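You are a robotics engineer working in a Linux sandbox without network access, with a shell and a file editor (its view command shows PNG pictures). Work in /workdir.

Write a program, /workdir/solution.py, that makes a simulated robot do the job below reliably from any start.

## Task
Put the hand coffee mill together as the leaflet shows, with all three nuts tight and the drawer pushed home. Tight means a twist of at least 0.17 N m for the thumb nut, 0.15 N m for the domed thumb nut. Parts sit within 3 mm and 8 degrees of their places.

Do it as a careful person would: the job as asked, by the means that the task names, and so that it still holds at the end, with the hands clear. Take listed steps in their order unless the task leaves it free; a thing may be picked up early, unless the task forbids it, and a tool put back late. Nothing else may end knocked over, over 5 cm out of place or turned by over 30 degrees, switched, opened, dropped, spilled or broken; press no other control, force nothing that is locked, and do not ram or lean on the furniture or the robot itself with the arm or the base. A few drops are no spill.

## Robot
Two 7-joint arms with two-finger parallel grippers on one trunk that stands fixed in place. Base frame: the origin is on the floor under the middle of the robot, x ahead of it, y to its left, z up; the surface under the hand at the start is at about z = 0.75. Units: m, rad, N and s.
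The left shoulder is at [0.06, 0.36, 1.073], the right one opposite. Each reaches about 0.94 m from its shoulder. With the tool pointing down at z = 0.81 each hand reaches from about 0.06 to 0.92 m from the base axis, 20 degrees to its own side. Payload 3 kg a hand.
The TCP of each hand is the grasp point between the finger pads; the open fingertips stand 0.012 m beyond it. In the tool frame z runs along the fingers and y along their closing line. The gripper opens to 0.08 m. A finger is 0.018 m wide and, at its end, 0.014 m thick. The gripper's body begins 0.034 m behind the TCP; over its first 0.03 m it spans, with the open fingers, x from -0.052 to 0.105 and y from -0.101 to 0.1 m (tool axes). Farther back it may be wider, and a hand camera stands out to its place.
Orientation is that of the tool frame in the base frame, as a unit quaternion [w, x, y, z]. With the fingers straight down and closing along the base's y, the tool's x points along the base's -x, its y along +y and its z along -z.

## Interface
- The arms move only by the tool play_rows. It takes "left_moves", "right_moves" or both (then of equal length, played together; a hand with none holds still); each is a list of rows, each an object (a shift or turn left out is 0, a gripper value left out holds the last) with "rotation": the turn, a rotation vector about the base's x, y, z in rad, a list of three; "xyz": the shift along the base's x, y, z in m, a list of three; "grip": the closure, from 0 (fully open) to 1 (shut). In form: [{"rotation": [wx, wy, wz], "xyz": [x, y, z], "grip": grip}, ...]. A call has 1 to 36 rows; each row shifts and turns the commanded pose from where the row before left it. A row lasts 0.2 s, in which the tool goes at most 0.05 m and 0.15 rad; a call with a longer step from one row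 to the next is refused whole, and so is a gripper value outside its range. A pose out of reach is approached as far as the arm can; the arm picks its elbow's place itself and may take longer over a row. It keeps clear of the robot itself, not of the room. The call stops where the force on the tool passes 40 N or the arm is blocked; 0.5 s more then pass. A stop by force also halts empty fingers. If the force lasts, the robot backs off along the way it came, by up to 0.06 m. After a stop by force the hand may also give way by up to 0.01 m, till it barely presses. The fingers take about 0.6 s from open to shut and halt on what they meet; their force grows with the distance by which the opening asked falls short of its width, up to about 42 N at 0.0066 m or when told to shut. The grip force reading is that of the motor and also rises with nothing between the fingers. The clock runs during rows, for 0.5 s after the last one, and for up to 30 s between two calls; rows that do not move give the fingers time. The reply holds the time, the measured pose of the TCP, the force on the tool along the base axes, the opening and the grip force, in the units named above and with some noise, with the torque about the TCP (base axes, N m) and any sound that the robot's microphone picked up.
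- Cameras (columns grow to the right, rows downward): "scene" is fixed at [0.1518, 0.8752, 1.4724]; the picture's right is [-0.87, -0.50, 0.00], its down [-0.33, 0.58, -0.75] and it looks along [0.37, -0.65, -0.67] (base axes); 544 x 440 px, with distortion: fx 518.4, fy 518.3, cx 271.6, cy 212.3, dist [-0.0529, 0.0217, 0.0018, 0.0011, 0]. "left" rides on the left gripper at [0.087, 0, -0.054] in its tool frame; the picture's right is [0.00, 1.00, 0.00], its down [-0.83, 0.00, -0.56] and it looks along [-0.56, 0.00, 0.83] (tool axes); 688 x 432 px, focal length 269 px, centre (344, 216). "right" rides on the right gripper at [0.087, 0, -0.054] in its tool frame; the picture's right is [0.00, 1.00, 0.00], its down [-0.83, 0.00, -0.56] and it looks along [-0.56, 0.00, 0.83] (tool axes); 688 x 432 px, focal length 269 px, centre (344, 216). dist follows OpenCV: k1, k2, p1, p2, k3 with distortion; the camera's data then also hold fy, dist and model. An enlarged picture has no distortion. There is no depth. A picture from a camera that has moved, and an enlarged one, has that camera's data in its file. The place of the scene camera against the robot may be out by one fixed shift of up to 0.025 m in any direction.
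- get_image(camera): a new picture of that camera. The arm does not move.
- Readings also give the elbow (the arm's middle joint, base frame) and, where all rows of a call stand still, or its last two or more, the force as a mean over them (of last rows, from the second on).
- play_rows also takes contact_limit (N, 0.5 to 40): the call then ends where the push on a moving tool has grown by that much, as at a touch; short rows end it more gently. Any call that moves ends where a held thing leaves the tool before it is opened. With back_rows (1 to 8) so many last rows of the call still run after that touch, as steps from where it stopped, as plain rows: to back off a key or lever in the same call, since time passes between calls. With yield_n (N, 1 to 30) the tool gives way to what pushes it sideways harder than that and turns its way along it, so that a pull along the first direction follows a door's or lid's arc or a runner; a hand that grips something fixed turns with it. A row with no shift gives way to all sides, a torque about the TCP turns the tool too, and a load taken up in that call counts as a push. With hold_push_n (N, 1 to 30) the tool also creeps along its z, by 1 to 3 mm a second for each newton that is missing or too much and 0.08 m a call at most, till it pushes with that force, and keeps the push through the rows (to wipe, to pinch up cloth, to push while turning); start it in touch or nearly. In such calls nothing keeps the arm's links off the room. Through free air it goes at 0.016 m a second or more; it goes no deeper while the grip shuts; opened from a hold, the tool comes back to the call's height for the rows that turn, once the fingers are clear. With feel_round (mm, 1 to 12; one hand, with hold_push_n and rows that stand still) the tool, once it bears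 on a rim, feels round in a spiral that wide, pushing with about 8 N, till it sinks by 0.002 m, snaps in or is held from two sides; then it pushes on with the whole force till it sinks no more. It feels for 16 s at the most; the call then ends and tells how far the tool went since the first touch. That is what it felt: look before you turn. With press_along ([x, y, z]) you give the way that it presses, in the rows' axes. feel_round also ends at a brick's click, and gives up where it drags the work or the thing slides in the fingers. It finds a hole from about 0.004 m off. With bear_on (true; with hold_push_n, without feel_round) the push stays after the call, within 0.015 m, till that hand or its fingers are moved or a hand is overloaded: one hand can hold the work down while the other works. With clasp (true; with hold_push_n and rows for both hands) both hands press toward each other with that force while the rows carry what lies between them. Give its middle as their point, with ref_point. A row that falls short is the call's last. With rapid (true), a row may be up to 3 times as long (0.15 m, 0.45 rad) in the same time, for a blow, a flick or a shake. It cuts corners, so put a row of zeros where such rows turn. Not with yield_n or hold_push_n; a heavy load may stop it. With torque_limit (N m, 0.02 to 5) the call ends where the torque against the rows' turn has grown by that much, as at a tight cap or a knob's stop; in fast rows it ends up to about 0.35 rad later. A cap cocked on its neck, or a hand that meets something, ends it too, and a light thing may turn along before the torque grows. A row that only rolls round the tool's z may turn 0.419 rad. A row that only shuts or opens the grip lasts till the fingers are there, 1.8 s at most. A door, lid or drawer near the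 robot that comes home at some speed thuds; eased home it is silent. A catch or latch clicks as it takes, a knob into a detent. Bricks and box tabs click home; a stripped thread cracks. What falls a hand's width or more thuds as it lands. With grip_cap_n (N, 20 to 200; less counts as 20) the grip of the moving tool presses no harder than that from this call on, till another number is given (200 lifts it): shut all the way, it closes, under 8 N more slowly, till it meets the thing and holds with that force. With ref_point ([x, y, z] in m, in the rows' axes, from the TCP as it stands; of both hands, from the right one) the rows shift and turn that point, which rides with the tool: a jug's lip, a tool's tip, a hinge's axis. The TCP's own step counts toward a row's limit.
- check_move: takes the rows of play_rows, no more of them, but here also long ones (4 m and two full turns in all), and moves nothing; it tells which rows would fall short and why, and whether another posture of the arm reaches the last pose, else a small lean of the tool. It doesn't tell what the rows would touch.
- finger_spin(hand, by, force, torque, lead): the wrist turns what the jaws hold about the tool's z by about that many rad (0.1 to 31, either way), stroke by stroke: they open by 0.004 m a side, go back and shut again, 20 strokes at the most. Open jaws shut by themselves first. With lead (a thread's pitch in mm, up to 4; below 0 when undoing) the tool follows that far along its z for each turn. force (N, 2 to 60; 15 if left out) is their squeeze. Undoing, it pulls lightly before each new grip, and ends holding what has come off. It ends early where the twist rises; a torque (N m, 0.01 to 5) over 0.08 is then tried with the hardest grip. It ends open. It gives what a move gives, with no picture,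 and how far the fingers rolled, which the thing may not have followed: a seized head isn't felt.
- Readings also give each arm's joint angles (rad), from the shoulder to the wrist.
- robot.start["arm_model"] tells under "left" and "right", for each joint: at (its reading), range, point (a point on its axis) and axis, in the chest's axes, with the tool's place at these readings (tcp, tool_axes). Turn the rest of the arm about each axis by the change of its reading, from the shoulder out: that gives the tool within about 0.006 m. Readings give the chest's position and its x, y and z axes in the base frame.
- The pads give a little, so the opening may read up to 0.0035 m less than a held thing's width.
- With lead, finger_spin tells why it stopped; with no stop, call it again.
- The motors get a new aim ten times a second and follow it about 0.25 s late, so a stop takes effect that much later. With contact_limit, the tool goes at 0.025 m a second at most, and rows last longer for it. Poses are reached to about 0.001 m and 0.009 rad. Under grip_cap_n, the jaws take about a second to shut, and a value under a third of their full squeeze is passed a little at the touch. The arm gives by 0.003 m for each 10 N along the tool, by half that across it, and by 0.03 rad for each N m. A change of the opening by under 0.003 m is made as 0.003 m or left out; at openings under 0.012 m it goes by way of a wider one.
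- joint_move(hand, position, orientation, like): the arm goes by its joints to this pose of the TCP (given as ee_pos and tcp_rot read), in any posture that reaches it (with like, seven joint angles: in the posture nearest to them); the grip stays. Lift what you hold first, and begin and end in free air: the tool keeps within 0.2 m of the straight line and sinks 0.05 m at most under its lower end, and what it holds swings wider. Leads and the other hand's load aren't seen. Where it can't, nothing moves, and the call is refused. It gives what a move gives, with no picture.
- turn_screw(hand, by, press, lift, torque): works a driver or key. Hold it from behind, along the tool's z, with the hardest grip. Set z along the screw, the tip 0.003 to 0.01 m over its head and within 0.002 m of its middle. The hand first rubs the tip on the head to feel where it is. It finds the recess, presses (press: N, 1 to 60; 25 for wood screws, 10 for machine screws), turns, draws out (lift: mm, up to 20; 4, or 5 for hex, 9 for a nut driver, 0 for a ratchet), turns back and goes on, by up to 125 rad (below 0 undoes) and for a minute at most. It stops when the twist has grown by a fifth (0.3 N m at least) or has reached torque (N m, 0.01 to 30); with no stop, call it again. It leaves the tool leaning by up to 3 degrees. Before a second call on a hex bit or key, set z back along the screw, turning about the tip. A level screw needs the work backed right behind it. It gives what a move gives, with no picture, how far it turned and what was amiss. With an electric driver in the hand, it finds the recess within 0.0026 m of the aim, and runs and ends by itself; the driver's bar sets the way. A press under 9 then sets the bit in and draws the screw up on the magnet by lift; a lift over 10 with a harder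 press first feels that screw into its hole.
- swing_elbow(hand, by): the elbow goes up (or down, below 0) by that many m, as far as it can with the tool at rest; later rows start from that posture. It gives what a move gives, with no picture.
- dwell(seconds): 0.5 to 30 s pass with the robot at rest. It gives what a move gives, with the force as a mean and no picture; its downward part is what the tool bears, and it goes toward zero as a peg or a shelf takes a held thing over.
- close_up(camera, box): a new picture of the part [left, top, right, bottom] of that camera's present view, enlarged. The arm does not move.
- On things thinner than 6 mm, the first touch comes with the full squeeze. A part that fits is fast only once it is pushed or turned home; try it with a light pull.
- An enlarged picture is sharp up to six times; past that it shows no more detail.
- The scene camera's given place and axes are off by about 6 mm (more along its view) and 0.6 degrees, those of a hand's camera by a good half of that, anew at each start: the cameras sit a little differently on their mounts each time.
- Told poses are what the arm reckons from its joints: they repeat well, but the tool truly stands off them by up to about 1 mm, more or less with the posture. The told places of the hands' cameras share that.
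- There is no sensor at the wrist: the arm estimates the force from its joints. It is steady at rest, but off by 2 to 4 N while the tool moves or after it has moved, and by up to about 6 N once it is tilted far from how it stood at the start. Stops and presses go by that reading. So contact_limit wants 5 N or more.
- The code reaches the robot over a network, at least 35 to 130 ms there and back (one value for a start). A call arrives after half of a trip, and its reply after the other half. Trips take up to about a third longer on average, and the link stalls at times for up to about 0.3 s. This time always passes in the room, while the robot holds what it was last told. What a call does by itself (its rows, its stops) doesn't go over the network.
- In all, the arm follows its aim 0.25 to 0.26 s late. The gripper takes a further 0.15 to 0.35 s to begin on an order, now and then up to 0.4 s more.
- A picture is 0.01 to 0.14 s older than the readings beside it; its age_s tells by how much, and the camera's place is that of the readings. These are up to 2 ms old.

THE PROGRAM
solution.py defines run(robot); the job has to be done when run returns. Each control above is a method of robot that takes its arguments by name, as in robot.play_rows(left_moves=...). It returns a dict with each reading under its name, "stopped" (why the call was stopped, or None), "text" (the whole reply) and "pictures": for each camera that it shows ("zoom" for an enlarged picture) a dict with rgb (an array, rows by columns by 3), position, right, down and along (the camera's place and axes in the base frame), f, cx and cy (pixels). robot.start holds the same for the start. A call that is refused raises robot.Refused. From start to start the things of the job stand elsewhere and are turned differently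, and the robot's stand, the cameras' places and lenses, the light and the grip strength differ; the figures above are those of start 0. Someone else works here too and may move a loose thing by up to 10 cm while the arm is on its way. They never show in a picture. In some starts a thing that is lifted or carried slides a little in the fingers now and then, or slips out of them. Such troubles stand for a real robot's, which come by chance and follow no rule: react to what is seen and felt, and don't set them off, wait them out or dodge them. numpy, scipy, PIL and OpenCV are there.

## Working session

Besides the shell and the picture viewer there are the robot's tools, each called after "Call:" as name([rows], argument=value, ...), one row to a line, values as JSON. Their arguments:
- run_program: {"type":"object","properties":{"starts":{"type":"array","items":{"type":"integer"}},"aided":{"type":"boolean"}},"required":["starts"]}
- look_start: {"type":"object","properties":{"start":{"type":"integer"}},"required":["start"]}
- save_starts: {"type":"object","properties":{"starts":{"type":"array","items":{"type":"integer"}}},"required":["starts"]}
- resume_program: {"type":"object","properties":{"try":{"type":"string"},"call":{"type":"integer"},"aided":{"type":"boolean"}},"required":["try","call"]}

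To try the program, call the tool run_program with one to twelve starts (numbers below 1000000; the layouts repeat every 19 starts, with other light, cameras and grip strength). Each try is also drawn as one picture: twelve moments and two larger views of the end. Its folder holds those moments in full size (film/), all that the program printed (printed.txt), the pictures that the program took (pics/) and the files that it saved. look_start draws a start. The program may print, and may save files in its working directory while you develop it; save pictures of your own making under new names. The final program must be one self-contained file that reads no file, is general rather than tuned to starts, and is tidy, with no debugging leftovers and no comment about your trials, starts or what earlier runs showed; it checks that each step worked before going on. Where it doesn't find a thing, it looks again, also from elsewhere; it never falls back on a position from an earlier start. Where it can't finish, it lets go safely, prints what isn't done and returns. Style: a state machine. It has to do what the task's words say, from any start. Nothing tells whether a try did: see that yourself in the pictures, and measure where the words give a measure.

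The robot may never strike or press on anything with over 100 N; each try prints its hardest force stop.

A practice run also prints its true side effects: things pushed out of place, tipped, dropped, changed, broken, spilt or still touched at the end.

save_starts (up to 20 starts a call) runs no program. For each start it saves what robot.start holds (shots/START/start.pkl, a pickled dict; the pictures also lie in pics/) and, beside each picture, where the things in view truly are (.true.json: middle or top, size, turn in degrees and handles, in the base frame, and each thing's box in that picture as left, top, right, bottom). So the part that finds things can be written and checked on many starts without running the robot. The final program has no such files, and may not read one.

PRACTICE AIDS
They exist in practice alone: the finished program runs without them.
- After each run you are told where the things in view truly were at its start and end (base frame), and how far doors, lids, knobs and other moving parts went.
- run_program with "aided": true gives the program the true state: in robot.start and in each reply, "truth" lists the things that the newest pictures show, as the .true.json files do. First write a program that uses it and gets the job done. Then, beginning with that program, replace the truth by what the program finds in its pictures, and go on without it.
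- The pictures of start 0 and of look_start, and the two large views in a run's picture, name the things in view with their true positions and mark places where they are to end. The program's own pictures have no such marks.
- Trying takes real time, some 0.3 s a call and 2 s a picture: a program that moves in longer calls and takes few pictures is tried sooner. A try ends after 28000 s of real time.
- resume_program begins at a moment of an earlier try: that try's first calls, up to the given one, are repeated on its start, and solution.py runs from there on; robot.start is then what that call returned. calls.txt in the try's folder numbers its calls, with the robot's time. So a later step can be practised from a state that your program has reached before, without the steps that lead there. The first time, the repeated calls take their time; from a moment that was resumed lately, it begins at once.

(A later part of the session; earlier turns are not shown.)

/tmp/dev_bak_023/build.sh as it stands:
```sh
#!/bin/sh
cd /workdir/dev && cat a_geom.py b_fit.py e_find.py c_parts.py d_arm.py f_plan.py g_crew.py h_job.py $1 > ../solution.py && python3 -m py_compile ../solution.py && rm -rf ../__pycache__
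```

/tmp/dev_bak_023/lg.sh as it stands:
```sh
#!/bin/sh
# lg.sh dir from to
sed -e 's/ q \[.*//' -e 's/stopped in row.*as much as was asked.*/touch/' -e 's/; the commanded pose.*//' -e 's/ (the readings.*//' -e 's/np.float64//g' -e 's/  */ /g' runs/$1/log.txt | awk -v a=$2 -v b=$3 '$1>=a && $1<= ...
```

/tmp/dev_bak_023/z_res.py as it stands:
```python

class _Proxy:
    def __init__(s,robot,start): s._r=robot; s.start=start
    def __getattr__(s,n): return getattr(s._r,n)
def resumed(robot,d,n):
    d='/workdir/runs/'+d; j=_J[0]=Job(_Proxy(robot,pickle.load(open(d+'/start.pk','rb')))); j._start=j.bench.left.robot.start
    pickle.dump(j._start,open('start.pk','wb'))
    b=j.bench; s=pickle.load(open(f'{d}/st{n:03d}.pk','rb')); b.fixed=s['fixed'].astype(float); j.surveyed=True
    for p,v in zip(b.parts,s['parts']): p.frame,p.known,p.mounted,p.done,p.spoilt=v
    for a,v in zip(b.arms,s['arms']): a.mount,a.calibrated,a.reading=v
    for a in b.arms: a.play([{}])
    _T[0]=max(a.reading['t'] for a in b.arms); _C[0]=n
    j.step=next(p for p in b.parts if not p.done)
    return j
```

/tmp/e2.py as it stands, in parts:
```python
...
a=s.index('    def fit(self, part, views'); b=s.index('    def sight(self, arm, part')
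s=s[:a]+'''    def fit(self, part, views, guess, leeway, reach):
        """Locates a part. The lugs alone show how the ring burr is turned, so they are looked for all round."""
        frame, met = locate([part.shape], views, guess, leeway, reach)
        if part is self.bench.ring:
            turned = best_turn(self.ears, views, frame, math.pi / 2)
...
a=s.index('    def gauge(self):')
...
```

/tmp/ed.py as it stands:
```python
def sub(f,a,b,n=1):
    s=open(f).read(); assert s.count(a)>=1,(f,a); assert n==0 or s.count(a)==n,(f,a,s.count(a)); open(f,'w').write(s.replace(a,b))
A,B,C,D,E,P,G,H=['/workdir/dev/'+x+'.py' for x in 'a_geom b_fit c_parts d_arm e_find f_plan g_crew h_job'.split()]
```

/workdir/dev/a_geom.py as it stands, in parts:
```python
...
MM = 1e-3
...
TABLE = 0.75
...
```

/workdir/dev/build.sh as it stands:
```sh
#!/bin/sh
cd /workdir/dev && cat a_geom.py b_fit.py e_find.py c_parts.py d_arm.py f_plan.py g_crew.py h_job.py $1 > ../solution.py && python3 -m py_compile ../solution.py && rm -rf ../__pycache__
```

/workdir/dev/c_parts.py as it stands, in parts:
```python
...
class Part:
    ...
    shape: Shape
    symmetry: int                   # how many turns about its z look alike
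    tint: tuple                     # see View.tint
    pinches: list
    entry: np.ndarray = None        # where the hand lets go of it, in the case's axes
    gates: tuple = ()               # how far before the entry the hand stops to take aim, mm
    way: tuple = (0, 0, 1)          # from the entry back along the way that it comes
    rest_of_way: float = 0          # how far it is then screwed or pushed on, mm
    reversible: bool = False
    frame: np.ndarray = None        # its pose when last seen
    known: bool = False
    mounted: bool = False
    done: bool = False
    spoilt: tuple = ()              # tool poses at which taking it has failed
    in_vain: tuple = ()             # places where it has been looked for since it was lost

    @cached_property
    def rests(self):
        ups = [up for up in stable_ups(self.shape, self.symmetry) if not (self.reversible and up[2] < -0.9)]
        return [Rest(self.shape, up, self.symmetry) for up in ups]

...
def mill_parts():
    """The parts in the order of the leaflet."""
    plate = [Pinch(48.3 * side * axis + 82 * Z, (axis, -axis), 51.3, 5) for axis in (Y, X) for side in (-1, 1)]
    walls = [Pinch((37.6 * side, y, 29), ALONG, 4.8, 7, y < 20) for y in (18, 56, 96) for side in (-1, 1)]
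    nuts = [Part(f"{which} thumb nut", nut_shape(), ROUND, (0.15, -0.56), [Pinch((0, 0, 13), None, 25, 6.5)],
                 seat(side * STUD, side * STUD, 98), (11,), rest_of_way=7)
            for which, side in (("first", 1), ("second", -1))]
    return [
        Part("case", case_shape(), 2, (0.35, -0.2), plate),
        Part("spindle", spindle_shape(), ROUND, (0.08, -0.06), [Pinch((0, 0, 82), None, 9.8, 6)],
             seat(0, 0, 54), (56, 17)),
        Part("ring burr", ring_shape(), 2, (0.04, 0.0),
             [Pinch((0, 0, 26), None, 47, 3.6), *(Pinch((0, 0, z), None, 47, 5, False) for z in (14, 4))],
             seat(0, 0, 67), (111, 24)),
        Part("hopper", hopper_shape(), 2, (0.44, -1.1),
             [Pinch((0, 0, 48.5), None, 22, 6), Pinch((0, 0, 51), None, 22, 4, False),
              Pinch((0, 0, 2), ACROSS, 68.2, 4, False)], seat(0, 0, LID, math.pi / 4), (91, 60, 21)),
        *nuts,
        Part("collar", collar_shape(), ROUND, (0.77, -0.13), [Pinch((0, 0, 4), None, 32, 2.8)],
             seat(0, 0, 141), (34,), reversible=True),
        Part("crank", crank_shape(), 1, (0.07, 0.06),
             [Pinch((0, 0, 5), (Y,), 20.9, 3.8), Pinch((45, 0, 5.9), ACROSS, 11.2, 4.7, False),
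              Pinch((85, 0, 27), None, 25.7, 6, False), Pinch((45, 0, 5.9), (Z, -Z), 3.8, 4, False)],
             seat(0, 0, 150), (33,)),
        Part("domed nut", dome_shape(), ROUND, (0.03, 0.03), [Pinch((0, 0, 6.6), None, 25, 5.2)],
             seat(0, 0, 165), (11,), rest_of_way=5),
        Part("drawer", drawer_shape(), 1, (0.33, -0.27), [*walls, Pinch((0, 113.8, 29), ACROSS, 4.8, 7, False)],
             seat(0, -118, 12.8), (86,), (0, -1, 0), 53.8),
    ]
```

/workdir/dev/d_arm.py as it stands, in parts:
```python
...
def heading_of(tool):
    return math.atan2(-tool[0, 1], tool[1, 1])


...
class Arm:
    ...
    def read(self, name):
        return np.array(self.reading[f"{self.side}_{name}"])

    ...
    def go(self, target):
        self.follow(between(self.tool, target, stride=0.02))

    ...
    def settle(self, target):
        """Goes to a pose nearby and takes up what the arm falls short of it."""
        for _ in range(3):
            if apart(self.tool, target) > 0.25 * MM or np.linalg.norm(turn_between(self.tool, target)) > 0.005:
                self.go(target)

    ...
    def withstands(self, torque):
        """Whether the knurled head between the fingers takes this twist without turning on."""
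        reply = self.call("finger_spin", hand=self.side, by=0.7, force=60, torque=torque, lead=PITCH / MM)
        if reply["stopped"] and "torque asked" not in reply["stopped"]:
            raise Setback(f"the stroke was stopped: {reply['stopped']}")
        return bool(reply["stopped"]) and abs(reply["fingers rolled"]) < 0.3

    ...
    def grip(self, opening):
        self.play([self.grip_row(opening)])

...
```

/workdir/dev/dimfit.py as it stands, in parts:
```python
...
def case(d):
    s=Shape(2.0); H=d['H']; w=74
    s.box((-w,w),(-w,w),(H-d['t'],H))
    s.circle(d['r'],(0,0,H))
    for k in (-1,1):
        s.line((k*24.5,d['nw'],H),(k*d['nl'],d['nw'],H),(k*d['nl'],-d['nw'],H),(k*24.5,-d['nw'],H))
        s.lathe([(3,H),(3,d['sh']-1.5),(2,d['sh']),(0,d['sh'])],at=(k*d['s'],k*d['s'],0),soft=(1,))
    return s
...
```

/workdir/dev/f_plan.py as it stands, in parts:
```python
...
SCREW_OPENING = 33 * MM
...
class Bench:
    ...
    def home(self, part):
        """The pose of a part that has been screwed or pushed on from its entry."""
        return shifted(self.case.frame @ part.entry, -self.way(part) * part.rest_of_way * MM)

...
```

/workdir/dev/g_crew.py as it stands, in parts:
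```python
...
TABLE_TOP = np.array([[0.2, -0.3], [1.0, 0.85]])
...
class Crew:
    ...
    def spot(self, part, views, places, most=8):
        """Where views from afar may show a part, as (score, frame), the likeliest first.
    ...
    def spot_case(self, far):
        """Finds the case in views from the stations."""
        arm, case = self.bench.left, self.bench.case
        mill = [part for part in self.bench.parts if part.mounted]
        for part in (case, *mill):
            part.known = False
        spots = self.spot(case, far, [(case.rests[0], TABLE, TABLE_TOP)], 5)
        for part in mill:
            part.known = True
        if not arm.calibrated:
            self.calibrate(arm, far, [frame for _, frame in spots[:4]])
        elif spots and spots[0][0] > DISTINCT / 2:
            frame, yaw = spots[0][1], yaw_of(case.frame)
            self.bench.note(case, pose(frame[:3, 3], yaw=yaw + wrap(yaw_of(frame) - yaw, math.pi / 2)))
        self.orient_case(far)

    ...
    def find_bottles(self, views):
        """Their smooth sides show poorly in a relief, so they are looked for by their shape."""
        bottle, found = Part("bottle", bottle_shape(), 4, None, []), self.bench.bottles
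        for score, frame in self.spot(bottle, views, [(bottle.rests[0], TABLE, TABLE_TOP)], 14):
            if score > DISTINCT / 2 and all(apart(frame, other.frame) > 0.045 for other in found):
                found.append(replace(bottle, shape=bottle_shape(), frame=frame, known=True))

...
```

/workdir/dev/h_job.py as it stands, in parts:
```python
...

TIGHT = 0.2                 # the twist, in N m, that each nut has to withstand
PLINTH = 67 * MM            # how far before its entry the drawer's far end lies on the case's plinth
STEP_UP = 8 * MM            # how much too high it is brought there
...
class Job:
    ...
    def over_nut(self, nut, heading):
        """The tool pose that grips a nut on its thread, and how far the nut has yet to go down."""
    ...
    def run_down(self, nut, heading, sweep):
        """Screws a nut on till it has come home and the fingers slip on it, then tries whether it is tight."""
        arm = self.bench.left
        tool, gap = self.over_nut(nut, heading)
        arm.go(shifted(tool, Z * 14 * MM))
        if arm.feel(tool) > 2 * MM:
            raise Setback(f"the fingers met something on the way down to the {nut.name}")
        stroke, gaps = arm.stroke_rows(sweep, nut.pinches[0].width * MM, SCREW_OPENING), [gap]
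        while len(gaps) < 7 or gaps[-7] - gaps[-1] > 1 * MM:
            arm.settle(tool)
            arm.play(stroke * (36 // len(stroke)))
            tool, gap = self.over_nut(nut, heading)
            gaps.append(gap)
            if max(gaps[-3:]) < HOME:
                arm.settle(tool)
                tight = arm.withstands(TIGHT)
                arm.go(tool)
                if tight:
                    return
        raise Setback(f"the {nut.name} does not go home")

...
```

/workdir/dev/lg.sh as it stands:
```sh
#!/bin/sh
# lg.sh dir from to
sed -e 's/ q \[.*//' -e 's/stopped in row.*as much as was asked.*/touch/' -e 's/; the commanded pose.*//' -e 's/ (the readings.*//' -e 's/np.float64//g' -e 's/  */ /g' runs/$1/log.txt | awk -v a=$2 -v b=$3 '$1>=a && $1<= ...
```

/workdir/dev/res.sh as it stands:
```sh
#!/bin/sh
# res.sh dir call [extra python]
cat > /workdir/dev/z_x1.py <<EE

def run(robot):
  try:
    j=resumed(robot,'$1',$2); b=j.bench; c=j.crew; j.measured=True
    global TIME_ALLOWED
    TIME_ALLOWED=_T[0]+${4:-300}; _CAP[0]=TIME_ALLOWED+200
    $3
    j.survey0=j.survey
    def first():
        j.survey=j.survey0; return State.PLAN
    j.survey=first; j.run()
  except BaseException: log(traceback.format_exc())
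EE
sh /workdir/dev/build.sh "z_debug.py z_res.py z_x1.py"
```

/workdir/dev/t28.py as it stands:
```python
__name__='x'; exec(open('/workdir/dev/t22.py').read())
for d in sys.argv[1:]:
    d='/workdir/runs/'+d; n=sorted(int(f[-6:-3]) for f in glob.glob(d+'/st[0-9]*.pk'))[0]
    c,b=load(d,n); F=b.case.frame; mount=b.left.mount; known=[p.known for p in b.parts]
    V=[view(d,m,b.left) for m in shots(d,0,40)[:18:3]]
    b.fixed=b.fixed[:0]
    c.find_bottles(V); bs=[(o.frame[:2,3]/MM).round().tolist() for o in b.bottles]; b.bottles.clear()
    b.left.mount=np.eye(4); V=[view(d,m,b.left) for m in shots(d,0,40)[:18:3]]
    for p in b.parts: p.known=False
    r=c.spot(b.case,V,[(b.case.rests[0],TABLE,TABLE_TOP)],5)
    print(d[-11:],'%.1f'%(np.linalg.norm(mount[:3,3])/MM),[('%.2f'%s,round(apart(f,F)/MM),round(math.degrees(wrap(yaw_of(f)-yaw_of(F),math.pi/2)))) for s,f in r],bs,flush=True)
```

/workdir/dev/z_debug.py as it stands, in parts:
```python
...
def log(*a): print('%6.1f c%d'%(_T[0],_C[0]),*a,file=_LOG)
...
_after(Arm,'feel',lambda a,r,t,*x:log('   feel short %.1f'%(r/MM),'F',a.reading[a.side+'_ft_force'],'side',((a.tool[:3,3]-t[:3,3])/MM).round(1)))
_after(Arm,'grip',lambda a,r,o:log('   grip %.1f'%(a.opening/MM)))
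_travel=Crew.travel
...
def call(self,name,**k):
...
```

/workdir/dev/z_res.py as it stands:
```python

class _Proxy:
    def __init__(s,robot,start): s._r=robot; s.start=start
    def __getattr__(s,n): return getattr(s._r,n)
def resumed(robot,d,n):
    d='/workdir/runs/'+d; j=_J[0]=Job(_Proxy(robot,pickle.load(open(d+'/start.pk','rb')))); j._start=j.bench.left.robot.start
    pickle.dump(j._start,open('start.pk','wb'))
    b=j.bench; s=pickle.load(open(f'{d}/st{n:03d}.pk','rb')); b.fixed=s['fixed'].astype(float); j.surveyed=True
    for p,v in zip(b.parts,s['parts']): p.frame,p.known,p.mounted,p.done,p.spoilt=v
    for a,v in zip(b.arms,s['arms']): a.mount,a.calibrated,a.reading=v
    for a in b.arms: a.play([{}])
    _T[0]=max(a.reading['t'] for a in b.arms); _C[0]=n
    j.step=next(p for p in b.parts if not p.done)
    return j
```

```bash
cd /workdir && cat > dev/z_x1.py <<'E'

def run(robot):
  try:
    j=resumed(robot,'031_start89',368); b=j.bench; c=j.crew; a=b.left; nut=b.nuts[1]
    nut.frame=b.home(nut); h=heading_of(a.tool)
    tool,gap=j.over_nut(nut,h); a.settle(tool)
    def rd(tag):
        r=a.call('dwell',seconds=.5); log(tag,'T',r['left_wrist_torque'],'F',r['left_ft_force'],'grip',r['left_finger_force'],r['left_opening'],'h %.3f'%(heading_of(a.tool)-h))
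    for k in range(2):
        rd('open'); a.grip(0); rd('shut')
        for s in (.02,.03,.05,.1,.2,.3):
            n=math.ceil(s/.1); r=a.call('play_rows',left_moves=[{'rotation':[0,0,-s/n]}]*n); log('   moving',r['left_wrist_torque']); rd('turn %.2f'%s)
        a.grip(SCREW_OPENING); rd('open'); a.go(tool); tool,gap=j.over_nut(nut,h); a.settle(tool)
    for t in (.2,.2,.18,.2):
        r=a.call('finger_spin',hand='left',by=.7,force=60,torque=t,lead=1); log(r['text'][:330].replace('\n',' ')); a.go(tool); tool,gap=j.over_nut(nut,h); a.settle(tool)
    for t in (.2,.2,.25,.3):
        a.grip(0); r=a.call('play_rows',left_moves=[{'rotation':[0,0,-.05]}]*12,torque_limit=t); log('limit',t,r['stopped'],r['left_wrist_torque'],'h %.3f'%(heading_of(a.tool)-h)); a.grip(SCREW_OPENING); a.go(tool)
  except Exception: log(traceback.format_exc())
E
sh dev/build.sh "z_debug.py z_res.py z_x1.py"
```

```text
(no output)
```

Call:
resume_program(try="031_start89", call=421)

```text
start 89: the program ran to its end; ended at 986 s after 97 calls; force stops 0; side effects: none; picture: runs/035_start89/film.png
truly, at the start (base frame, m): mill case middle [0.662, 0.209, 0.802], turned -88.0 degrees; burr spindle middle [0.678, 0.533, 0.808], turned 12.0 degrees; ring burr middle [0.489, 0.223, 0.765], turned 159.0 degrees; hopper middle [0.594, 0.47, 0.777], turned 91.0 degrees; thrust collar middle [0.538, 0.296, 0.754], turned 52.0 degrees; crank middle [0.731, 0.03, 0.769], turned 79.0 degrees; grounds drawer middle [0.518, 0.02, 0.771], turned -78.0 degrees; thumb nut middle [0.544, 0.112, 0.759], turned 34.0 degrees; thumb nut middle [0.541, 0.349, 0.759], turned -90.0 degrees; domed thumb nut middle [0.822, -0.082, 0.76], turned 71.0 degrees; vanilla syrup middle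 [0.628, -0.165, 0.816], turned -84.0 degrees; mint syrup middle [0.558, -0.24, 0.816], turned -87.0 degrees; cherry syrup middle [0.718, -0.245, 0.816], turned -98.0 degrees
truly, at the end (base frame, m): mill case middle [0.656, 0.216, 0.802], turned -91.0 degrees; burr spindle middle [0.657, 0.216, 0.862], turned -19.0 degrees; ring burr middle [0.657, 0.216, 0.832], turned -90.0 degrees; hopper middle [0.657, 0.215, 0.864], turned 134.0 degrees; thrust collar middle [0.538, 0.296, 0.754], turned 52.0 degrees; crank middle [0.731, 0.03, 0.769], turned 79.0 degrees; grounds drawer middle [0.518, 0.02, 0.771], turned -78.0 degrees; thumb nut middle [0.714, 0.157, 0.85], turned 5.0 degrees; thumb nut middle [0.599, 0.275, 0.85], turned -123.0 degrees; domed thumb nut middle [0.822, -0.082, 0.76], turned 71.0 degrees; mill leaflet middle [0.917, 0.26, 0.883], turned -90.0 degrees; vanilla syrup middle [0.628, -0.165, 0.816], turned -84.0 degrees
```

```bash
cd /workdir && sh dev/lg.sh 035_start89 0 5000 330 | grep -v -E "case met|call finger|grip [0-9.]+$|feel" | sed 's/ c[0-9]* / /; s/fit d[0-9]* match second//' | cut -c1-260
```

```text
 856.4  met 0.81 d [-0.4 0.1 0.4] [-0.1 -0. -0. ] rel [-58.2 -58.4 91.4] y89.3 t0.1
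 860.2 open T [0.08, 0.14, -0.05] F [0.1, -1.0, -0.6] grip 0.1 0.0326 h 0.000
 862.6 shut T [0.13, 0.26, -0.09] F [1.7, -2.8, -0.5] grip 20.7 0.0241 h 0.000
 863.4 moving [0.11, 0.18, 0.16]
 864.5 turn 0.02 T [0.19, 0.17, 0.1] F [0.7, -1.4, 0.1] grip 21.3 0.0242 h -0.012
 865.3 moving [-0.04, -0.01, 0.03]
 866.4 turn 0.03 T [-0.08, -0.01, -0.09] F [-1.2, -0.7, -1.3] grip 20.8 0.0243 h -0.046
 867.2 moving [0.2, 0.23, 0.1]
 868.2 turn 0.05 T [0.24, 0.24, 0.06] F [0.4, -1.1, -0.6] grip 21.2 0.0244 h -0.096
 869.1 moving [0.09, 0.23, 0.17]
 870.2 turn 0.10 T [-0.07, 0.23, 0.05] F [1.8, 0.1, -0.5] grip 20.7 0.0244 h -0.200
 871.2 moving [0.26, 0.27, 0.06]
 872.3 turn 0.20 T [0.06, 0.38, -0.13] F [1.6, -0.4, 0.1] grip 20.6 0.0238 h -0.397
 873.5 moving [0.2, 0.22, 0.2]
 874.5 turn 0.30 T [0.27, 0.18, 0.02] F [0.9, -1.2, 0.3] grip 21.0 0.0244 h -0.697
 876.8 open T [0.19, 0.21, 0.09] F [1.0, -1.2, 0.3] grip 0.1 0.0334 h -0.697
 878.6  met 0.82 d [-0.4 0.2 0.1] [-0.1 -0. -0. ] rel [-58.3 -58.5 91.5] y89.6 t0.2
 882.6 open T [0.12, 0.15, 0.0] F [0.7, -0.9, 0.0] grip 0.1 0.0334 h -0.002
 884.7 shut T [0.26, 0.15, 0.06] F [0.7, -1.2, 0.0] grip 20.7 0.0241 h 0.000
 885.5 moving [0.08, 0.21, 0.21]
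 886.6 turn 0.02 T [-0.02, 0.24, 0.08] F [1.2, -0.7, -0.8] grip 20.8 0.0242 h -0.018
 887.4 moving [0.04, 0.13, 0.11]
 888.5 turn 0.03 T [0.25, 0.12, 0.06] F [-0.4, -0.9, -1.5] grip 21.2 0.0243 h -0.052
 889.3 moving [0.15, 0.19, 0.15]
 890.4 turn 0.05 T [0.16, 0.17, 0.13] F [0.7, -0.3, 0.0] grip 21.1 0.0244 h -0.102
 891.2 moving [0.01, 0.3, 0.07]
 892.3 turn 0.10 T [-0.01, 0.31, -0.04] F [0.7, -0.6, 0.2] grip 21.4 0.0244 h -0.200
 893.3 moving [0.31, 0.0, 0.12]
 894.4 turn 0.20 T [0.0, 0.06, 0.03] F [0.3, -1.0, -1.0] grip 21.0 0.0238 h -0.403
 895.6 moving [0.09, 0.17, 0.13]
 896.7 turn 0.30 T [-0.04, 0.17, -0.03] F [0.6, -0.9, -0.1] grip 21.3 0.0244 h -0.705
 899.3 open T [0.07, 0.12, 0.02] F [0.7, -0.8, -0.1] grip 0.1 0.0334 h -0.705
 901.1  met 0.82 d [-0.3 0.2 -0.1] [-0.1 -0. -0. ] rel [-58.3 -58.4 91.4] y89.6 t0.2
 909.9 t: 909.9 left_ee_pos: [0.5994, 0.2735, 0.8603] left_tcp_rot: [0.0, 0.271, 0.962, -0.002] left_ft_force: [0.3, -1.7, 0.6] left_mean force: [0.29, -1.68, 0.63] left_wrist_torque: [0.13, 0.04, 0.03] left_opening: 0.0374 left_finger_force: 0.2 left_joint an
 911.7  met 0.81 d [-0.3 0. -0.1] [-0. -0. -0.] rel [-58.1 -58.4 91.4] y90.0 t0.1
 928.7 t: 928.7 left_ee_pos: [0.5984, 0.274, 0.8607] left_tcp_rot: [-0.001, 0.159, 0.987, 0.0] left_ft_force: [0.4, -2.1, -1.9] left_mean force: [0.51, -2.19, -1.94] left_wrist_torque: [0.31, 0.15, 0.09] left_opening: 0.0378 left_finger_force: 0.1 left_joint a
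 930.2  met 0.82 d [-0.4 0.1 0. ] [-0.1 0. -0. ] rel [-58.2 -58.5 91.4] y90.1 t0.1
 947.0 t: 947.0 left_ee_pos: [0.5986, 0.2742, 0.8611] left_tcp_rot: [-0.001, 0.262, 0.965, 0.0] left_ft_force: [1.6, -2.5, -1.8] left_mean force: [1.66, -2.35, -1.77] left_wrist_torque: [0.38, 0.27, 0.04] left_opening: 0.0373 left_finger_force: 0.2 left_joint 
 948.8  met 0.82 d [-0.3 0.1 0. ] [-0. 0. -0.] rel [-58.2 -58.4 91.4] y90.3 t0.1
 957.6 t: 957.6 left_ee_pos: [0.5986, 0.2749, 0.8609] left_tcp_rot: [0.003, 0.269, 0.963, -0.001] left_ft_force: [1.4, -1.8, 1.5] left_mean force: [1.41, -1.74, 1.42] left_wrist_torque: [0.22, 0.25, -0.02] left_opening: 0.0374 left_finger_force: 0.0 left_joint
 959.5  met 0.83 d [-0.2 0.2 0. ] [-0.1 0.1 -0. ] rel [-58.3 -58.3 91.4] y90.4 t0.1
 964.5 call play_rows 1.0s stopped in row 2 (left hand): the torque grew by the amount asked
 964.5 limit 0.2 stopped in row 2 (left hand): the torque grew by the amount asked
 969.1 call play_rows 1.0s stopped in row 2 (left hand): the torque grew by the amount asked
 969.1 limit 0.2 stopped in row 2 (left hand): the torque grew by the amount asked
 975.7 limit 0.25 None [0.36, 0.23, 0.18] h -0.590
 983.3 call play_rows 3.3s stopped in row 12 (left hand): the torque grew by the amount asked
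 983.3 limit 0.3 stopped in row 12 (left hand): the torque grew by the amount asked
```

```bash
cd /workdir/runs && grep -a -h -o -E "finger_force[': ]+[0-9.]+" -r --include=printed.txt --include=log.txt . | sort | uniq -c | sort -k1 -n -r | head; grep -a -l -E "grip [0-9.]+ +[0-9.]+|force" */log.txt */printed.txt | head -20; for d in 028_* 030_* 031_*; do echo "$d $(grep -a finger_spin $d/log.txt | sed -E 's/.*finger_spin ([0-9.]+)s (None|the twist[a-z ]*) +(-?[0-9.]+).*/\1:\2:\3/; s/the twist[a-z ]*/OK/; s/None/-/' | tr '\n' ' ')"; done
```

```text
     18 finger_force: 0.1
      9 finger_force: 0.0
      5 finger_force: 0.2
      1 finger_force: 41.4
      1 finger_force: 33.1
      1 finger_force: 32.9
      1 finger_force: 27.6
019_start39/log.txt
019_start40/log.txt
020_start39/log.txt
020_start40/log.txt
020_start41/log.txt
020_start42/log.txt
020_start43/log.txt
020_start44/log.txt
022_start45/log.txt
022_start46/log.txt
022_start47/log.txt
022_start48/log.txt
023_start49/log.txt
023_start50/log.txt
023_start51/log.txt
023_start52/log.txt
023_start53/log.txt
023_start54/log.txt
023_start56/log.txt
023_start64/log.txt
028_start55 12.9:OK:0.017 14.4:OK:0.367 14.2:OK:0.436 12.6:OK:0.0 16.4:OK:0.524 13.8:OK:0.035 
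028_start57 12.9:OK:0.157 13.1:OK:0.017 13.3:OK:0.035 
028_start58 12.6:OK:0.017 
028_start59 13.4:OK:0.035 13.2:OK:0.017 12.9:OK:0.035 
028_start60 12.8:OK:0.017 13.3:OK:0.017 13.5:OK:0.157 
028_start61 12.6:OK:0.017 12.7:OK:0.017 13.3:OK:0.035 
028_start62 12.7:OK:0.017 12.6:OK:0.0 12.8:OK:0.035 
028_start63 13.3:OK:0.017 13.1:OK:0.017 
030_start79 6.0:-:0.698 13.1:OK:0.017 12.5:OK:0.017 13.2:OK:0.017 
030_start80 12.9:OK:0.017 14.2:OK:0.297 26.4:-:0.698 13.2:OK:0.157 
031_start81 13.1:OK:0.035 12.7:OK:0.035 13.0:OK:0.035 
031_start82 12.9:OK:0.14 14.1:OK:0.436 14.1:OK:0.436 12.7:OK:0.017 13.4:OK:0.035 
031_start83 14.1:OK:0.297 14.1:OK:0.314 14.3:OK:0.367 12.5:OK:0.0 13.3:OK:0.017 
031_start84 12.6:OK:0.017 12.9:OK:0.017 12.8:OK:0.035 
031_start85 12.7:OK:0.017 12.6:OK:0.0 13.0:OK:0.035 
031_start86 12.8:OK:0.035 13.0:OK:0.157 6.1:-:0.698 13.3:OK:0.035 
031_start87 12.7:OK:0.035 15.6:-:0.698 6.7:-:0.698 6.7:-:0.698 16.1:-:0.698 12.6:OK:0.035 13.2:OK:0.035 
031_start88 
031_start89 13.9:OK:0.244 6.7:-:0.698 6.1:-:0.698 6.8:-:0.698 6.7:-:0.698 6.1:-:0.698 6.7:-:0.698 12.7:OK:0.017 
031_start90 12.6:OK:0.017 12.8:OK:0.017 6.1:-:0.698 13.2:OK:0.14 
031_start91 12.8:OK:0.035 13.3:OK:0.035 
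031_start92 14.1:OK:0.244 14.2:OK:0.297 8.2:-:0.698 13.2:OK:0.157 
```

```bash
cd /workdir && cat > /tmp/e1.py <<'E'
exec(open('/tmp/ed.py').read())
Zd='/workdir/dev/z_debug.py'
sub(Zd,"log('   grip %.1f'%(a.opening/MM))","log('   grip %.1f'%(a.opening/MM),a.reading[a.side+'_finger_force'])")
sub(H,"TIGHT = 0.2                 # the twist, in N m, that each nut has to withstand\n","")
sub(H,"                tight = arm.withstands(TIGHT)\n","                tight = arm.withstands(nut.twist * (1.05 if self.setbacks[nut] else 1.2))\n")
sub(C,"    reversible: bool = False\n","    twist: float = 0                # at which it counts as tight, N m\n    reversible: bool = False\n")
sub(C,"(11,), rest_of_way=7)","(11,), rest_of_way=7, twist=0.17)")
sub(C,"(11,), rest_of_way=5)","(11,), rest_of_way=5, twist=0.15)")
sub(G,'''        spots = self.spot(case, far, [(case.rests[0], TABLE, TABLE_TOP)], 5)
''','''        groups = [far] if arm.calibrated else [far[:len(far) // 2], far[len(far) // 2:]]    # alike in their errors
        spots = sorted((spot for group in groups for spot in self.spot(case, group, [(case.rests[0], TABLE, TABLE_TOP)], 5)),
                       key=lambda entry: -entry[0])
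''')
sub('/workdir/dev/t28.py',"r=c.spot(b.case,V,[(b.case.rests[0],TABLE,TABLE_TOP)],5)","r=sorted([e for g in(V[:3],V[3:]) for e in c.spot(b.case,g,[(b.case.rests[0],TABLE,TABLE_TOP)],5)],key=lambda e:-e[0])[:4]")
sub('/workdir/dev/t28.py',"c.find_bottles(V); ","")
E
python3 /tmp/e1.py; export OMP_NUM_THREADS=1; (python3 dev/t28.py 031_start8{1,2,3,4,5,6} 030_start79 > /tmp/a.txt 2>&1 & python3 dev/t28.py 031_start8{7,8,9} 031_start9{0,1,2} 030_start80 > /tmp/b.txt 2>&1; wait); cat /tmp/a.txt /tmp/b.txt | tr -d "' "; sh dev/lg.sh 031_start89 1050 1075 200;  sh dev/res.sh 031_start89 523 pass 120
```

```text
031_start818.1[(0.17,7,-1),(0.16,8,-1),(0.06,8,-4),(0.04,262,29)][]
031_start828.8[(0.18,6,0),(0.09,13,1),(0.08,36,-1),(0.08,6,-2)][]
031_start834.0[(0.34,4,0),(0.28,4,0),(0.15,29,0),(0.09,226,2)][]
031_start842.6[(0.47,3,0),(0.32,3,0),(0.11,186,-5),(0.10,187,-5)][]
031_start857.3[(0.26,5,0),(0.13,7,0),(0.12,392,1),(0.10,151,0)][]
031_start863.9[(0.47,3,0),(0.16,10,0),(0.13,48,-1),(0.12,62,0)][]
030_start794.4[(0.44,4,0),(0.36,3,0),(0.18,21,0),(0.11,171,-5)][]
031_start873.8[(0.39,2,0),(0.17,21,0),(0.16,21,0),(0.12,40,1)][]
031_start888.9[(0.11,6,-2),(0.10,9,-1),(0.09,159,1),(0.06,160,3)][]
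031_start893.4[(0.42,4,0),(0.31,5,-1),(0.21,16,-1),(0.19,35,0)][]
031_start902.5[(0.38,3,0),(0.30,3,0),(0.22,20,0),(0.19,53,0)][]
031_start911.3[(0.44,3,0),(0.20,16,0),(0.15,391,-10),(0.13,440,-10)][]
031_start923.5[(0.42,2,0),(0.37,2,0),(0.16,38,0),(0.14,219,15)][]
030_start804.2[(0.33,4,0),(0.28,3,0),(0.12,271,34),(0.11,301,34)][]
1050.8 c522 fit d122 sight_case case met 0.76 d [-0.5 -0.4 0. ] [-0. -0. -0.1] [654.6 217.4 750.1] y-91.6 t0.0
1050.8 c523 square d123 [0.68, 0.68, 0.49, 0.67] True [-0.0 -0.1 154.9] y164.0 t0.0
1050.8 c523 PLAN crank
1050.8 c523 move left crank at [723.0 -10.8 749.8] y79.1 t0.1 h1.4>1.3 lean 0.30>0.30 fit cpu 0.2
1050.8 c523 GRASP crank
1054.8 c525 fit d124 sight crank met 0.72 d [ 0.2 -0.2 0.8] [ 0. -0. 0.2] [723.2 -11.1 750.6] y79.3 t0.1
1057.4 c527 feel short -0.0 F [0.5, 0.3, 1.6] side [-0.1 -0. -0. ]
1058.6 c528 grip 20.2
1059.6 c530 fit d125 sight crank met 0.66 d [-0.5 -0.2 -1.2] [-7.1 1.1 -0.6] [722.6 -11.4 768.8] y78.7 t7.1
1059.6 c530 CARRY crank
1063.5 c531 SEAT crank
1063.5 c532 fit d126 sight crank met 0.23 d [-0.9 -1.3 0.1] [ 0.5 -0.1 -0.2] rel [0.5 -1.1 183.5] y163.8 t0.6
1063.5 c532 fit d127 sight crank met 0.23 d [-1.1 -1.3 -2.1] [ 0.7 -0.3 -0.7] rel [2.5 -1.8 181.2] y163.3 t6.1
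1063.5 c532 fit d128 sight crank met 0.19 d [ 0.1 -0.7 0.6] [ 0.1 -0.1 -1.3] rel [-1.9 0.5 184.3] y162.6 t7.1
1063.5 c532 fit d129 sight crank met 0.24 d [-1.3 -2.4 -0.3] [ 0.7 -0.1 -0.6] rel [5.8 -2.6 183.2] y163.4 t14.7
1063.5 c532 fit d130 sight crank met 0.24 d [-0.1 -1.7 0.5] [ 0.7 -0.7 -0.5] rel [-3.2 0.9 184.9] y163.5 t16.4
1063.5 c532 fit d131 sight crank met 0.23 d [ 0.4 -3.8 3.7] [ 2.2 -3.3 -0.8] rel [3.0 0.3 187.1] y163.2 t3.9
1063.5 c532 fit d132 sight crank met 0.25 d [-0.7 -4.6 4.3] [ 1.3 -0.2 1.6] rel [5.8 -1.3 187.7] y165.6 t5.6
1063.5 c532 fit d133 sight crank met 0.30 d [-0.4 -7. 7.4] [ 1.6 -2.9 -1.6] rel [4.4 0.1 191.1] y162.6 t9.6
1063.5 c532 fit d134 sight crank met 0.26 d [-1.2 -5.4 5.6] [ 3.3 -0.4 3.8] rel [8.9 -2.5 189.1] y167.9 t12.1
1063.5 c532 fit d135 sight crank met 0.27 d [-0.6 -6.6 4.8] [-0.9 -0.1 -1.5] rel [1.7 0.5 189.2] y162.5 t14.6
1063.5 c532 SETBACK the crank does not sit in the fingers as it should
1063.5 c532 RECOVER crank
1065.0 c533 CARRY crank
1068.4 c534 SET_DOWN crank
1068.4 c535 fit d136 sight crank met 0.13 d [0.4 0.3 0. ] [ 0. -0. -0.] [406.5 218.4 764.3] y72.3 t0.1
1068.4 c535 fit d137 sight crank met 0.12 d [ 0.3 -0.7 0.1] [ 0.5 -0.4 -0.1] [405.8 215.5 764.2] y72.2 t6.3
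1068.4 c535 fit d138 sight crank met 0.14 d [ 0. -0.4 -0.5] [-0. 0.2 -0.5] [406.7 219.6 764.1] y71.7 t6.8
1068.4 c535 fit d139 sight crank met 0.13 d [-1.1 -1.6 0.7] [ 0.2 0.4 -0.6] [403.7 212.3 765.1] y71.9 t15.4
1068.4 c535 fit d140 sight crank met 0.11 d [-0.3 -1.7 -0.2] [-0.1 0.1 -0.1] [407.1 220.4 765.0] y72.2 t15.4
1068.4 c535 fit d141 sight crank met 0.22 d [-2.7 -9.4 1.4] [-4. 1.8 -5.3] [403.4 208.7 765.6] y67.1 t4.4
1068.4 c535 fit d142 sight crank met 0.22 d [ -1.9 -11.7 6.2] [-0.5 -2.3 -5.6] [403.7 204.5 770.3] y66.5 t6.9
1068.4 c535 fit d143 sight crank met 0.25 d [ -3.1 -10.4 0.2] [-8.3 3.5 -0.5] [403.6 209.5 764.8] y71.7 t2.3
1068.4 c535 fit d144 sight crank met 0.21 d [-1.8 -6.7 2.6] [ 3.9 -2.8 -1.6] [403.0 207.2 767.0] y70.5 t11.0
1068.4 c535 fit d145 sight crank met 0.16 d [-3.1 -8.7 3.1] [ 2.3 -2.5 4.7] [404.3 213.5 768.4] y77.5 t18.4
1070.8 c536 feel short 2.0 F [1.5, -0.9, 1.5] side [1.3 0. 2. ]
1071.8 c537 grip 29.6
1073.0 c539 fit d146 sight crank met 0.08 d [-0.3 -1.2 0.1] [ 0. -0. -1.4] [407.1 216.9 750.1] y70.9 t0.0
1073.0 c539 fit d147 sight crank met 0.18 d [-2.8 -9.4 1.8] [ 0. -0. -2.] [404.5 208.7 751.8] y70.4 t0.0
1073.0 c539 PLAN crank
1073.0 c539 FIND crank
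```

Call:
resume_program(try="031_start89", call=523)

```text
start 89: the program ran to its end; ended at 1375 s after 189 calls; force stops 0; side effects: none; picture: runs/036_start89/film.png
truly, at the start (base frame, m): mill case middle [0.662, 0.209, 0.802], turned -88.0 degrees; burr spindle middle [0.678, 0.533, 0.808], turned 12.0 degrees; ring burr middle [0.489, 0.223, 0.765], turned 159.0 degrees; hopper middle [0.594, 0.47, 0.777], turned 91.0 degrees; thrust collar middle [0.538, 0.296, 0.754], turned 52.0 degrees; crank middle [0.731, 0.03, 0.769], turned 79.0 degrees; grounds drawer middle [0.518, 0.02, 0.771], turned -78.0 degrees; thumb nut middle [0.544, 0.112, 0.759], turned 34.0 degrees; thumb nut middle [0.541, 0.349, 0.759], turned -90.0 degrees; domed thumb nut middle [0.822, -0.082, 0.76], turned 71.0 degrees; vanilla syrup middle [0.628, -0.165, 0.816], turned -84.0 degrees; mint syrup middle [0.558, -0.24, 0.816], turned -87.0 degrees; cherry syrup middle [0.718, -0.245, 0.816], turned -98.0 degrees
truly, at the end (base frame, m): mill case middle [0.655, 0.217, 0.802], turned -92.0 degrees; burr spindle middle [0.655, 0.216, 0.862], turned 171.0 degrees; ring burr middle [0.655, 0.217, 0.832], turned -91.0 degrees; hopper middle [0.655, 0.216, 0.864], turned 133.0 degrees; thrust collar middle [0.655, 0.216, 0.895], turned -39.0 degrees; crank middle [0.653, 0.172, 0.918], turned -93.0 degrees; grounds drawer middle [0.518, 0.02, 0.771], turned -78.0 degrees; thumb nut middle [0.711, 0.157, 0.85], turned 5.0 degrees; thumb nut middle [0.598, 0.276, 0.85], turned -125.0 degrees; domed thumb nut middle [0.655, 0.215, 0.919], turned -143.0 degrees; mill leaflet middle [0.917, 0.26, 0.883], turned -90.0 degrees; vanilla syrup middle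 [0.628, -0.165, 0.816], turned -84.0 degrees; mint syrup middle [0.558, -0.24, 0.816], turned -87.0 degrees; cherry syrup middle [0.718, -0.245, 0.816], turned -98.0 degrees
```

```bash
cd /workdir && sh dev/lg.sh 036_start89 0 1110 170 | grep -v "case met" | head -40; sh dev/lg.sh 036_start89 1110 2000 170 | grep -E "finger_spin|SETBACK|PLAN|LEAVE|crank met"; cd runs; echo; for d in 028_* 030_* 031_*; do grep -a -A8 -E "GRASP crank" $d/log.txt | grep -a -A1 " grip " | grep -a "crank met" | sed -E "s/.*crank (met [0-9.]+).*\] +\[( *[-0-9. ]+)\] .* t([0-9.]+)$/$d \1 \3/" | tr '\n' ' '; done
```

```text
1052.8 c523 PLAN crank
1052.8 c523 move left crank at [723.0 -10.8 749.8] y79.1 t0.1 h1.4>1.3 lean 0.30>0.30 fit cpu 0.3
1052.8 c523 GRASP crank
1056.3 c525 fit d000 match crank met 0.72 d [ 0. -0.3 1. ] [ 0.1 -0. 0.2] [723.1 -11.2 750.8] y79.3 t0.1
1058.8 c527 feel short -0.5 F [0.7, -1.3, -0.3] side [-0.1 0.6 -0.5]
1062.4 c531 grip 20.0 21.2
1063.4 c533 fit d001 match crank met 0.73 d [-0.6 -0.6 -0.5] [-2.5 0.6 -0.6] [722.0 -11.8 769.8] y78.8 t2.4
1063.4 c533 CARRY crank
1067.3 c534 SEAT crank
1067.3 c535 fit d002 match crank met 0.65 d [-0.3 -0.1 -0.9] [-4.5 1.5 -0.4] rel [-0.3 0.0 182.7] y163.5 t4.9
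1067.3 c537 square d004 [0.73, 0.72, 0.48, 0.73] True [0.4 0.1 154.8] y-109.3 t0.0
1070.4 c539 feel short 21.3 F [-0.5, -1.3, 1.1] side [ 0.5 -0.1 21.3]
1078.0 c540 call play_rows 7.6s stopped in row 2 (left hand): it sank and bears again, or is held from two sides
1078.0 c540 wriggle short 0.0 F [5.1, -1.2, 0.7] side [-1. 0.8 0. ]
1079.5 c541 grip 29.9 0.0
1081.3 c543 CHECK crank
1081.3 c545 fit d006 match crank met 0.53 d [0.2 1. 0.7] [-1.4 0.8 0.5] rel [-1.0 0.2 149.7] y161.0 t1.7
1081.3 c545 fit d007 match crank met 0.74 d [0.5 0.8 2.1] [-0.7 -1. 0.7] rel [0.2 0.1 150.9] y161.1 t7.2
1081.3 c545 PLAN crank
1081.3 c545 move right domed nut at [822.4 -80.8 751.0] y-0.0 t0.0 h-0.0>0.8 lean -0.30>-0.30 fit cpu 1.9
1081.3 c545 GRASP domed nut
1089.1 c547 call swing_elbow 1.3s None 
1095.0 c549 fit d008 match domed met 0.70 d [-1. -0.8 0.2] [-0. -0. 0.] [821.4 -81.6 751.2] y0.0 t0.0
1097.6 c551 feel short 0.6 F [2.1, 0.1, 1.2] side [-0.7 -0.5 0.7]
1101.6 c555 grip 24.1 21.1
1102.6 c557 fit d009 match domed met 0.75 d [0. 0.5 0.2] [ 0.3 -0.7 0. ] [821.2 -81.2 770.7] y0.0 t0.8
1102.6 c557 CARRY domed nut
1106.6 c558 SEAT domed nut
1106.6 c559 fit d010 match domed met 0.73 d [-0.1 -0.4 -0.1] [ 0.7 -0.2 0. ] rel [0.2 -0.2 177.4] y135.3 t0.5
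1106.6 c561 square d012 [0.72, 0.72, 0.72, 0.72] False [-0.1 0.7 154.8] y-109.3 t0.0
1113.6 c570 PLAN domed nut
1321.9 c659 call finger_spin 13.6s the twist at the wrist rose to the torque asked for 0.157
1324.9 c662 fit d043 sight_crank crank met 0.77 d [-0.1 -0.5 0.4] [ 0.7 -0.2 0.9] rel [0.5 -0.1 150.4] y-26.2 t0.7
1331.8 c669 fit d046 sight_crank crank met 0.65 d [-0.2 0.1 -0.4] [-0.2 -0.3 -0.1] rel [0.4 -0.3 150.0] y-77.8 t0.7
1339.0 c676 fit d049 sight_crank crank met 0.62 d [-0.3 0.1 -0.2] [-0. -0.2 1.4] rel [0.4 -0.6 149.9] y-127.8 t0.8
1344.5 c681 fit d052 sight_crank crank met 0.62 d [ 0.7 0.8 -1.2] [-0.2 0.1 1.1] rel [-0.5 0.1 148.7] y179.9 t0.6
1351.7 c688 fit d055 sight_crank crank met 0.71 d [ 0.4 -0.5 1. ] [-0.2 0.7 -0.6] rel [0.1 0.5 149.7] y127.9 t0.2
1358.8 c695 fit d058 sight_crank crank met 0.63 d [ 0.5 -0.5 0.2] [0.2 0.7 0.2] rel [0.6 0.9 149.9] y76.6 t0.9
1365.8 c702 fit d061 sight_crank crank met 0.67 d [-0.2 -0.2 1. ] [0.1 0. 1. ] rel [0.8 0.8 150.9] y26.1 t1.0
1372.2 c709 fit d064 sight_crank crank met 0.60 d [-0.3 -0.1 -0.3] [ 0.4 -0.2 -1.1] rel [0.9 0.5 150.6] y-1.1 t1.0
1374.6 c710 PLAN domed nut
1374.6 c710 LEAVE drawer

028_start55 met 0.78 0.9 028_start57 met 0.72 0.1 028_start59 met 0.72 1.2 028_start60 met 0.70 0.2 028_start60 met 0.66 0.5 028_start61 met 0.77 0.9 028_start61 met 0.78 0.9 028_start62 met 0.71 0.2 028_start62 met 0.74 0.4 028_start63 met 0.72 0.5 030_start79 met 0.70 0.2 030_start80 met 0.79 0.5 030_start80 met 0.71 0.6 031_start81 met 0.73 0.3 031_start81 met 0.73 0.7 031_start82 met 0.74 0.1 031_start83 met 0.76 0.2 031_start84 met 0.74 0.4 031_start85 met 0.76 0.6 031_start86 met 0.70 0.2 031_start86 met 0.82 1.0 031_start87 met 0.75 0.3 031_start89 met 0.66 7.1 031_start90 met 0.80 0.4 031_start90 met 0.71 0.3 031_start91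 met 0.74 0.6 031_start92 met 0.72 0.4 031_start92 met 0.75 1.8 
```

```bash
cd /workdir; ls; ls dev; wc -l dev/[a-h]_*.py dev/z_debug.py; cat dev/build.sh; cat /tmp/ed.py
```

```text
dev
m1.png
m2.png
m3.png
mock.txt
mock1.txt
mock2.txt
pics
runs
shots
solution.py
start0
a_geom.py
b_fit.py
build.sh
c_parts.py
d_arm.py
dim2.py
dim3.py
dimfit.py
e_find.py
f_plan.py
g_crew.py
h_job.py
lay.py
lg.sh
lib0.py
mock.py
mont.py
mosaic.py
mount0.npy
off.py
rect.py
res.sh
st.py
sv.py
t1.py
t10.py
t11.py
t12.py
t13.py
t14.py
t15.py
t16.py
t17.py
t18.py
t19.py
t2.py
t20.py
t21.py
t22.py
t23.py
t24.py
t25.py
t26.py
t27.py
t28.py
t3.py
t4.py
t5.py
t6.py
t7.py
t8.py
t9.py
tv.py
x1.py
x2.py
x3.py
x4.py
x5.py
z_debug.py
z_res.py
z_x1.py
   225 dev/a_geom.py
   178 dev/b_fit.py
   191 dev/c_parts.py
   355 dev/d_arm.py
   158 dev/e_find.py
   532 dev/f_plan.py
   422 dev/g_crew.py
   441 dev/h_job.py
   109 dev/z_debug.py
  2611 total
#!/bin/sh
cd /workdir/dev && cat a_geom.py b_fit.py e_find.py c_parts.py d_arm.py f_plan.py g_crew.py h_job.py $1 > ../solution.py && python3 -m py_compile ../solution.py && rm -rf ../__pycache__
def sub(f,a,b,n=1):
    s=open(f).read(); assert s.count(a)>=1,(f,a); assert n==0 or s.count(a)==n,(f,a,s.count(a)); open(f,'w').write(s.replace(a,b))
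A,B,C,D,E,P,G,H=['/workdir/dev/'+x+'.py' for x in 'a_geom b_fit c_parts d_arm e_find f_plan g_crew h_job'.split()]
```

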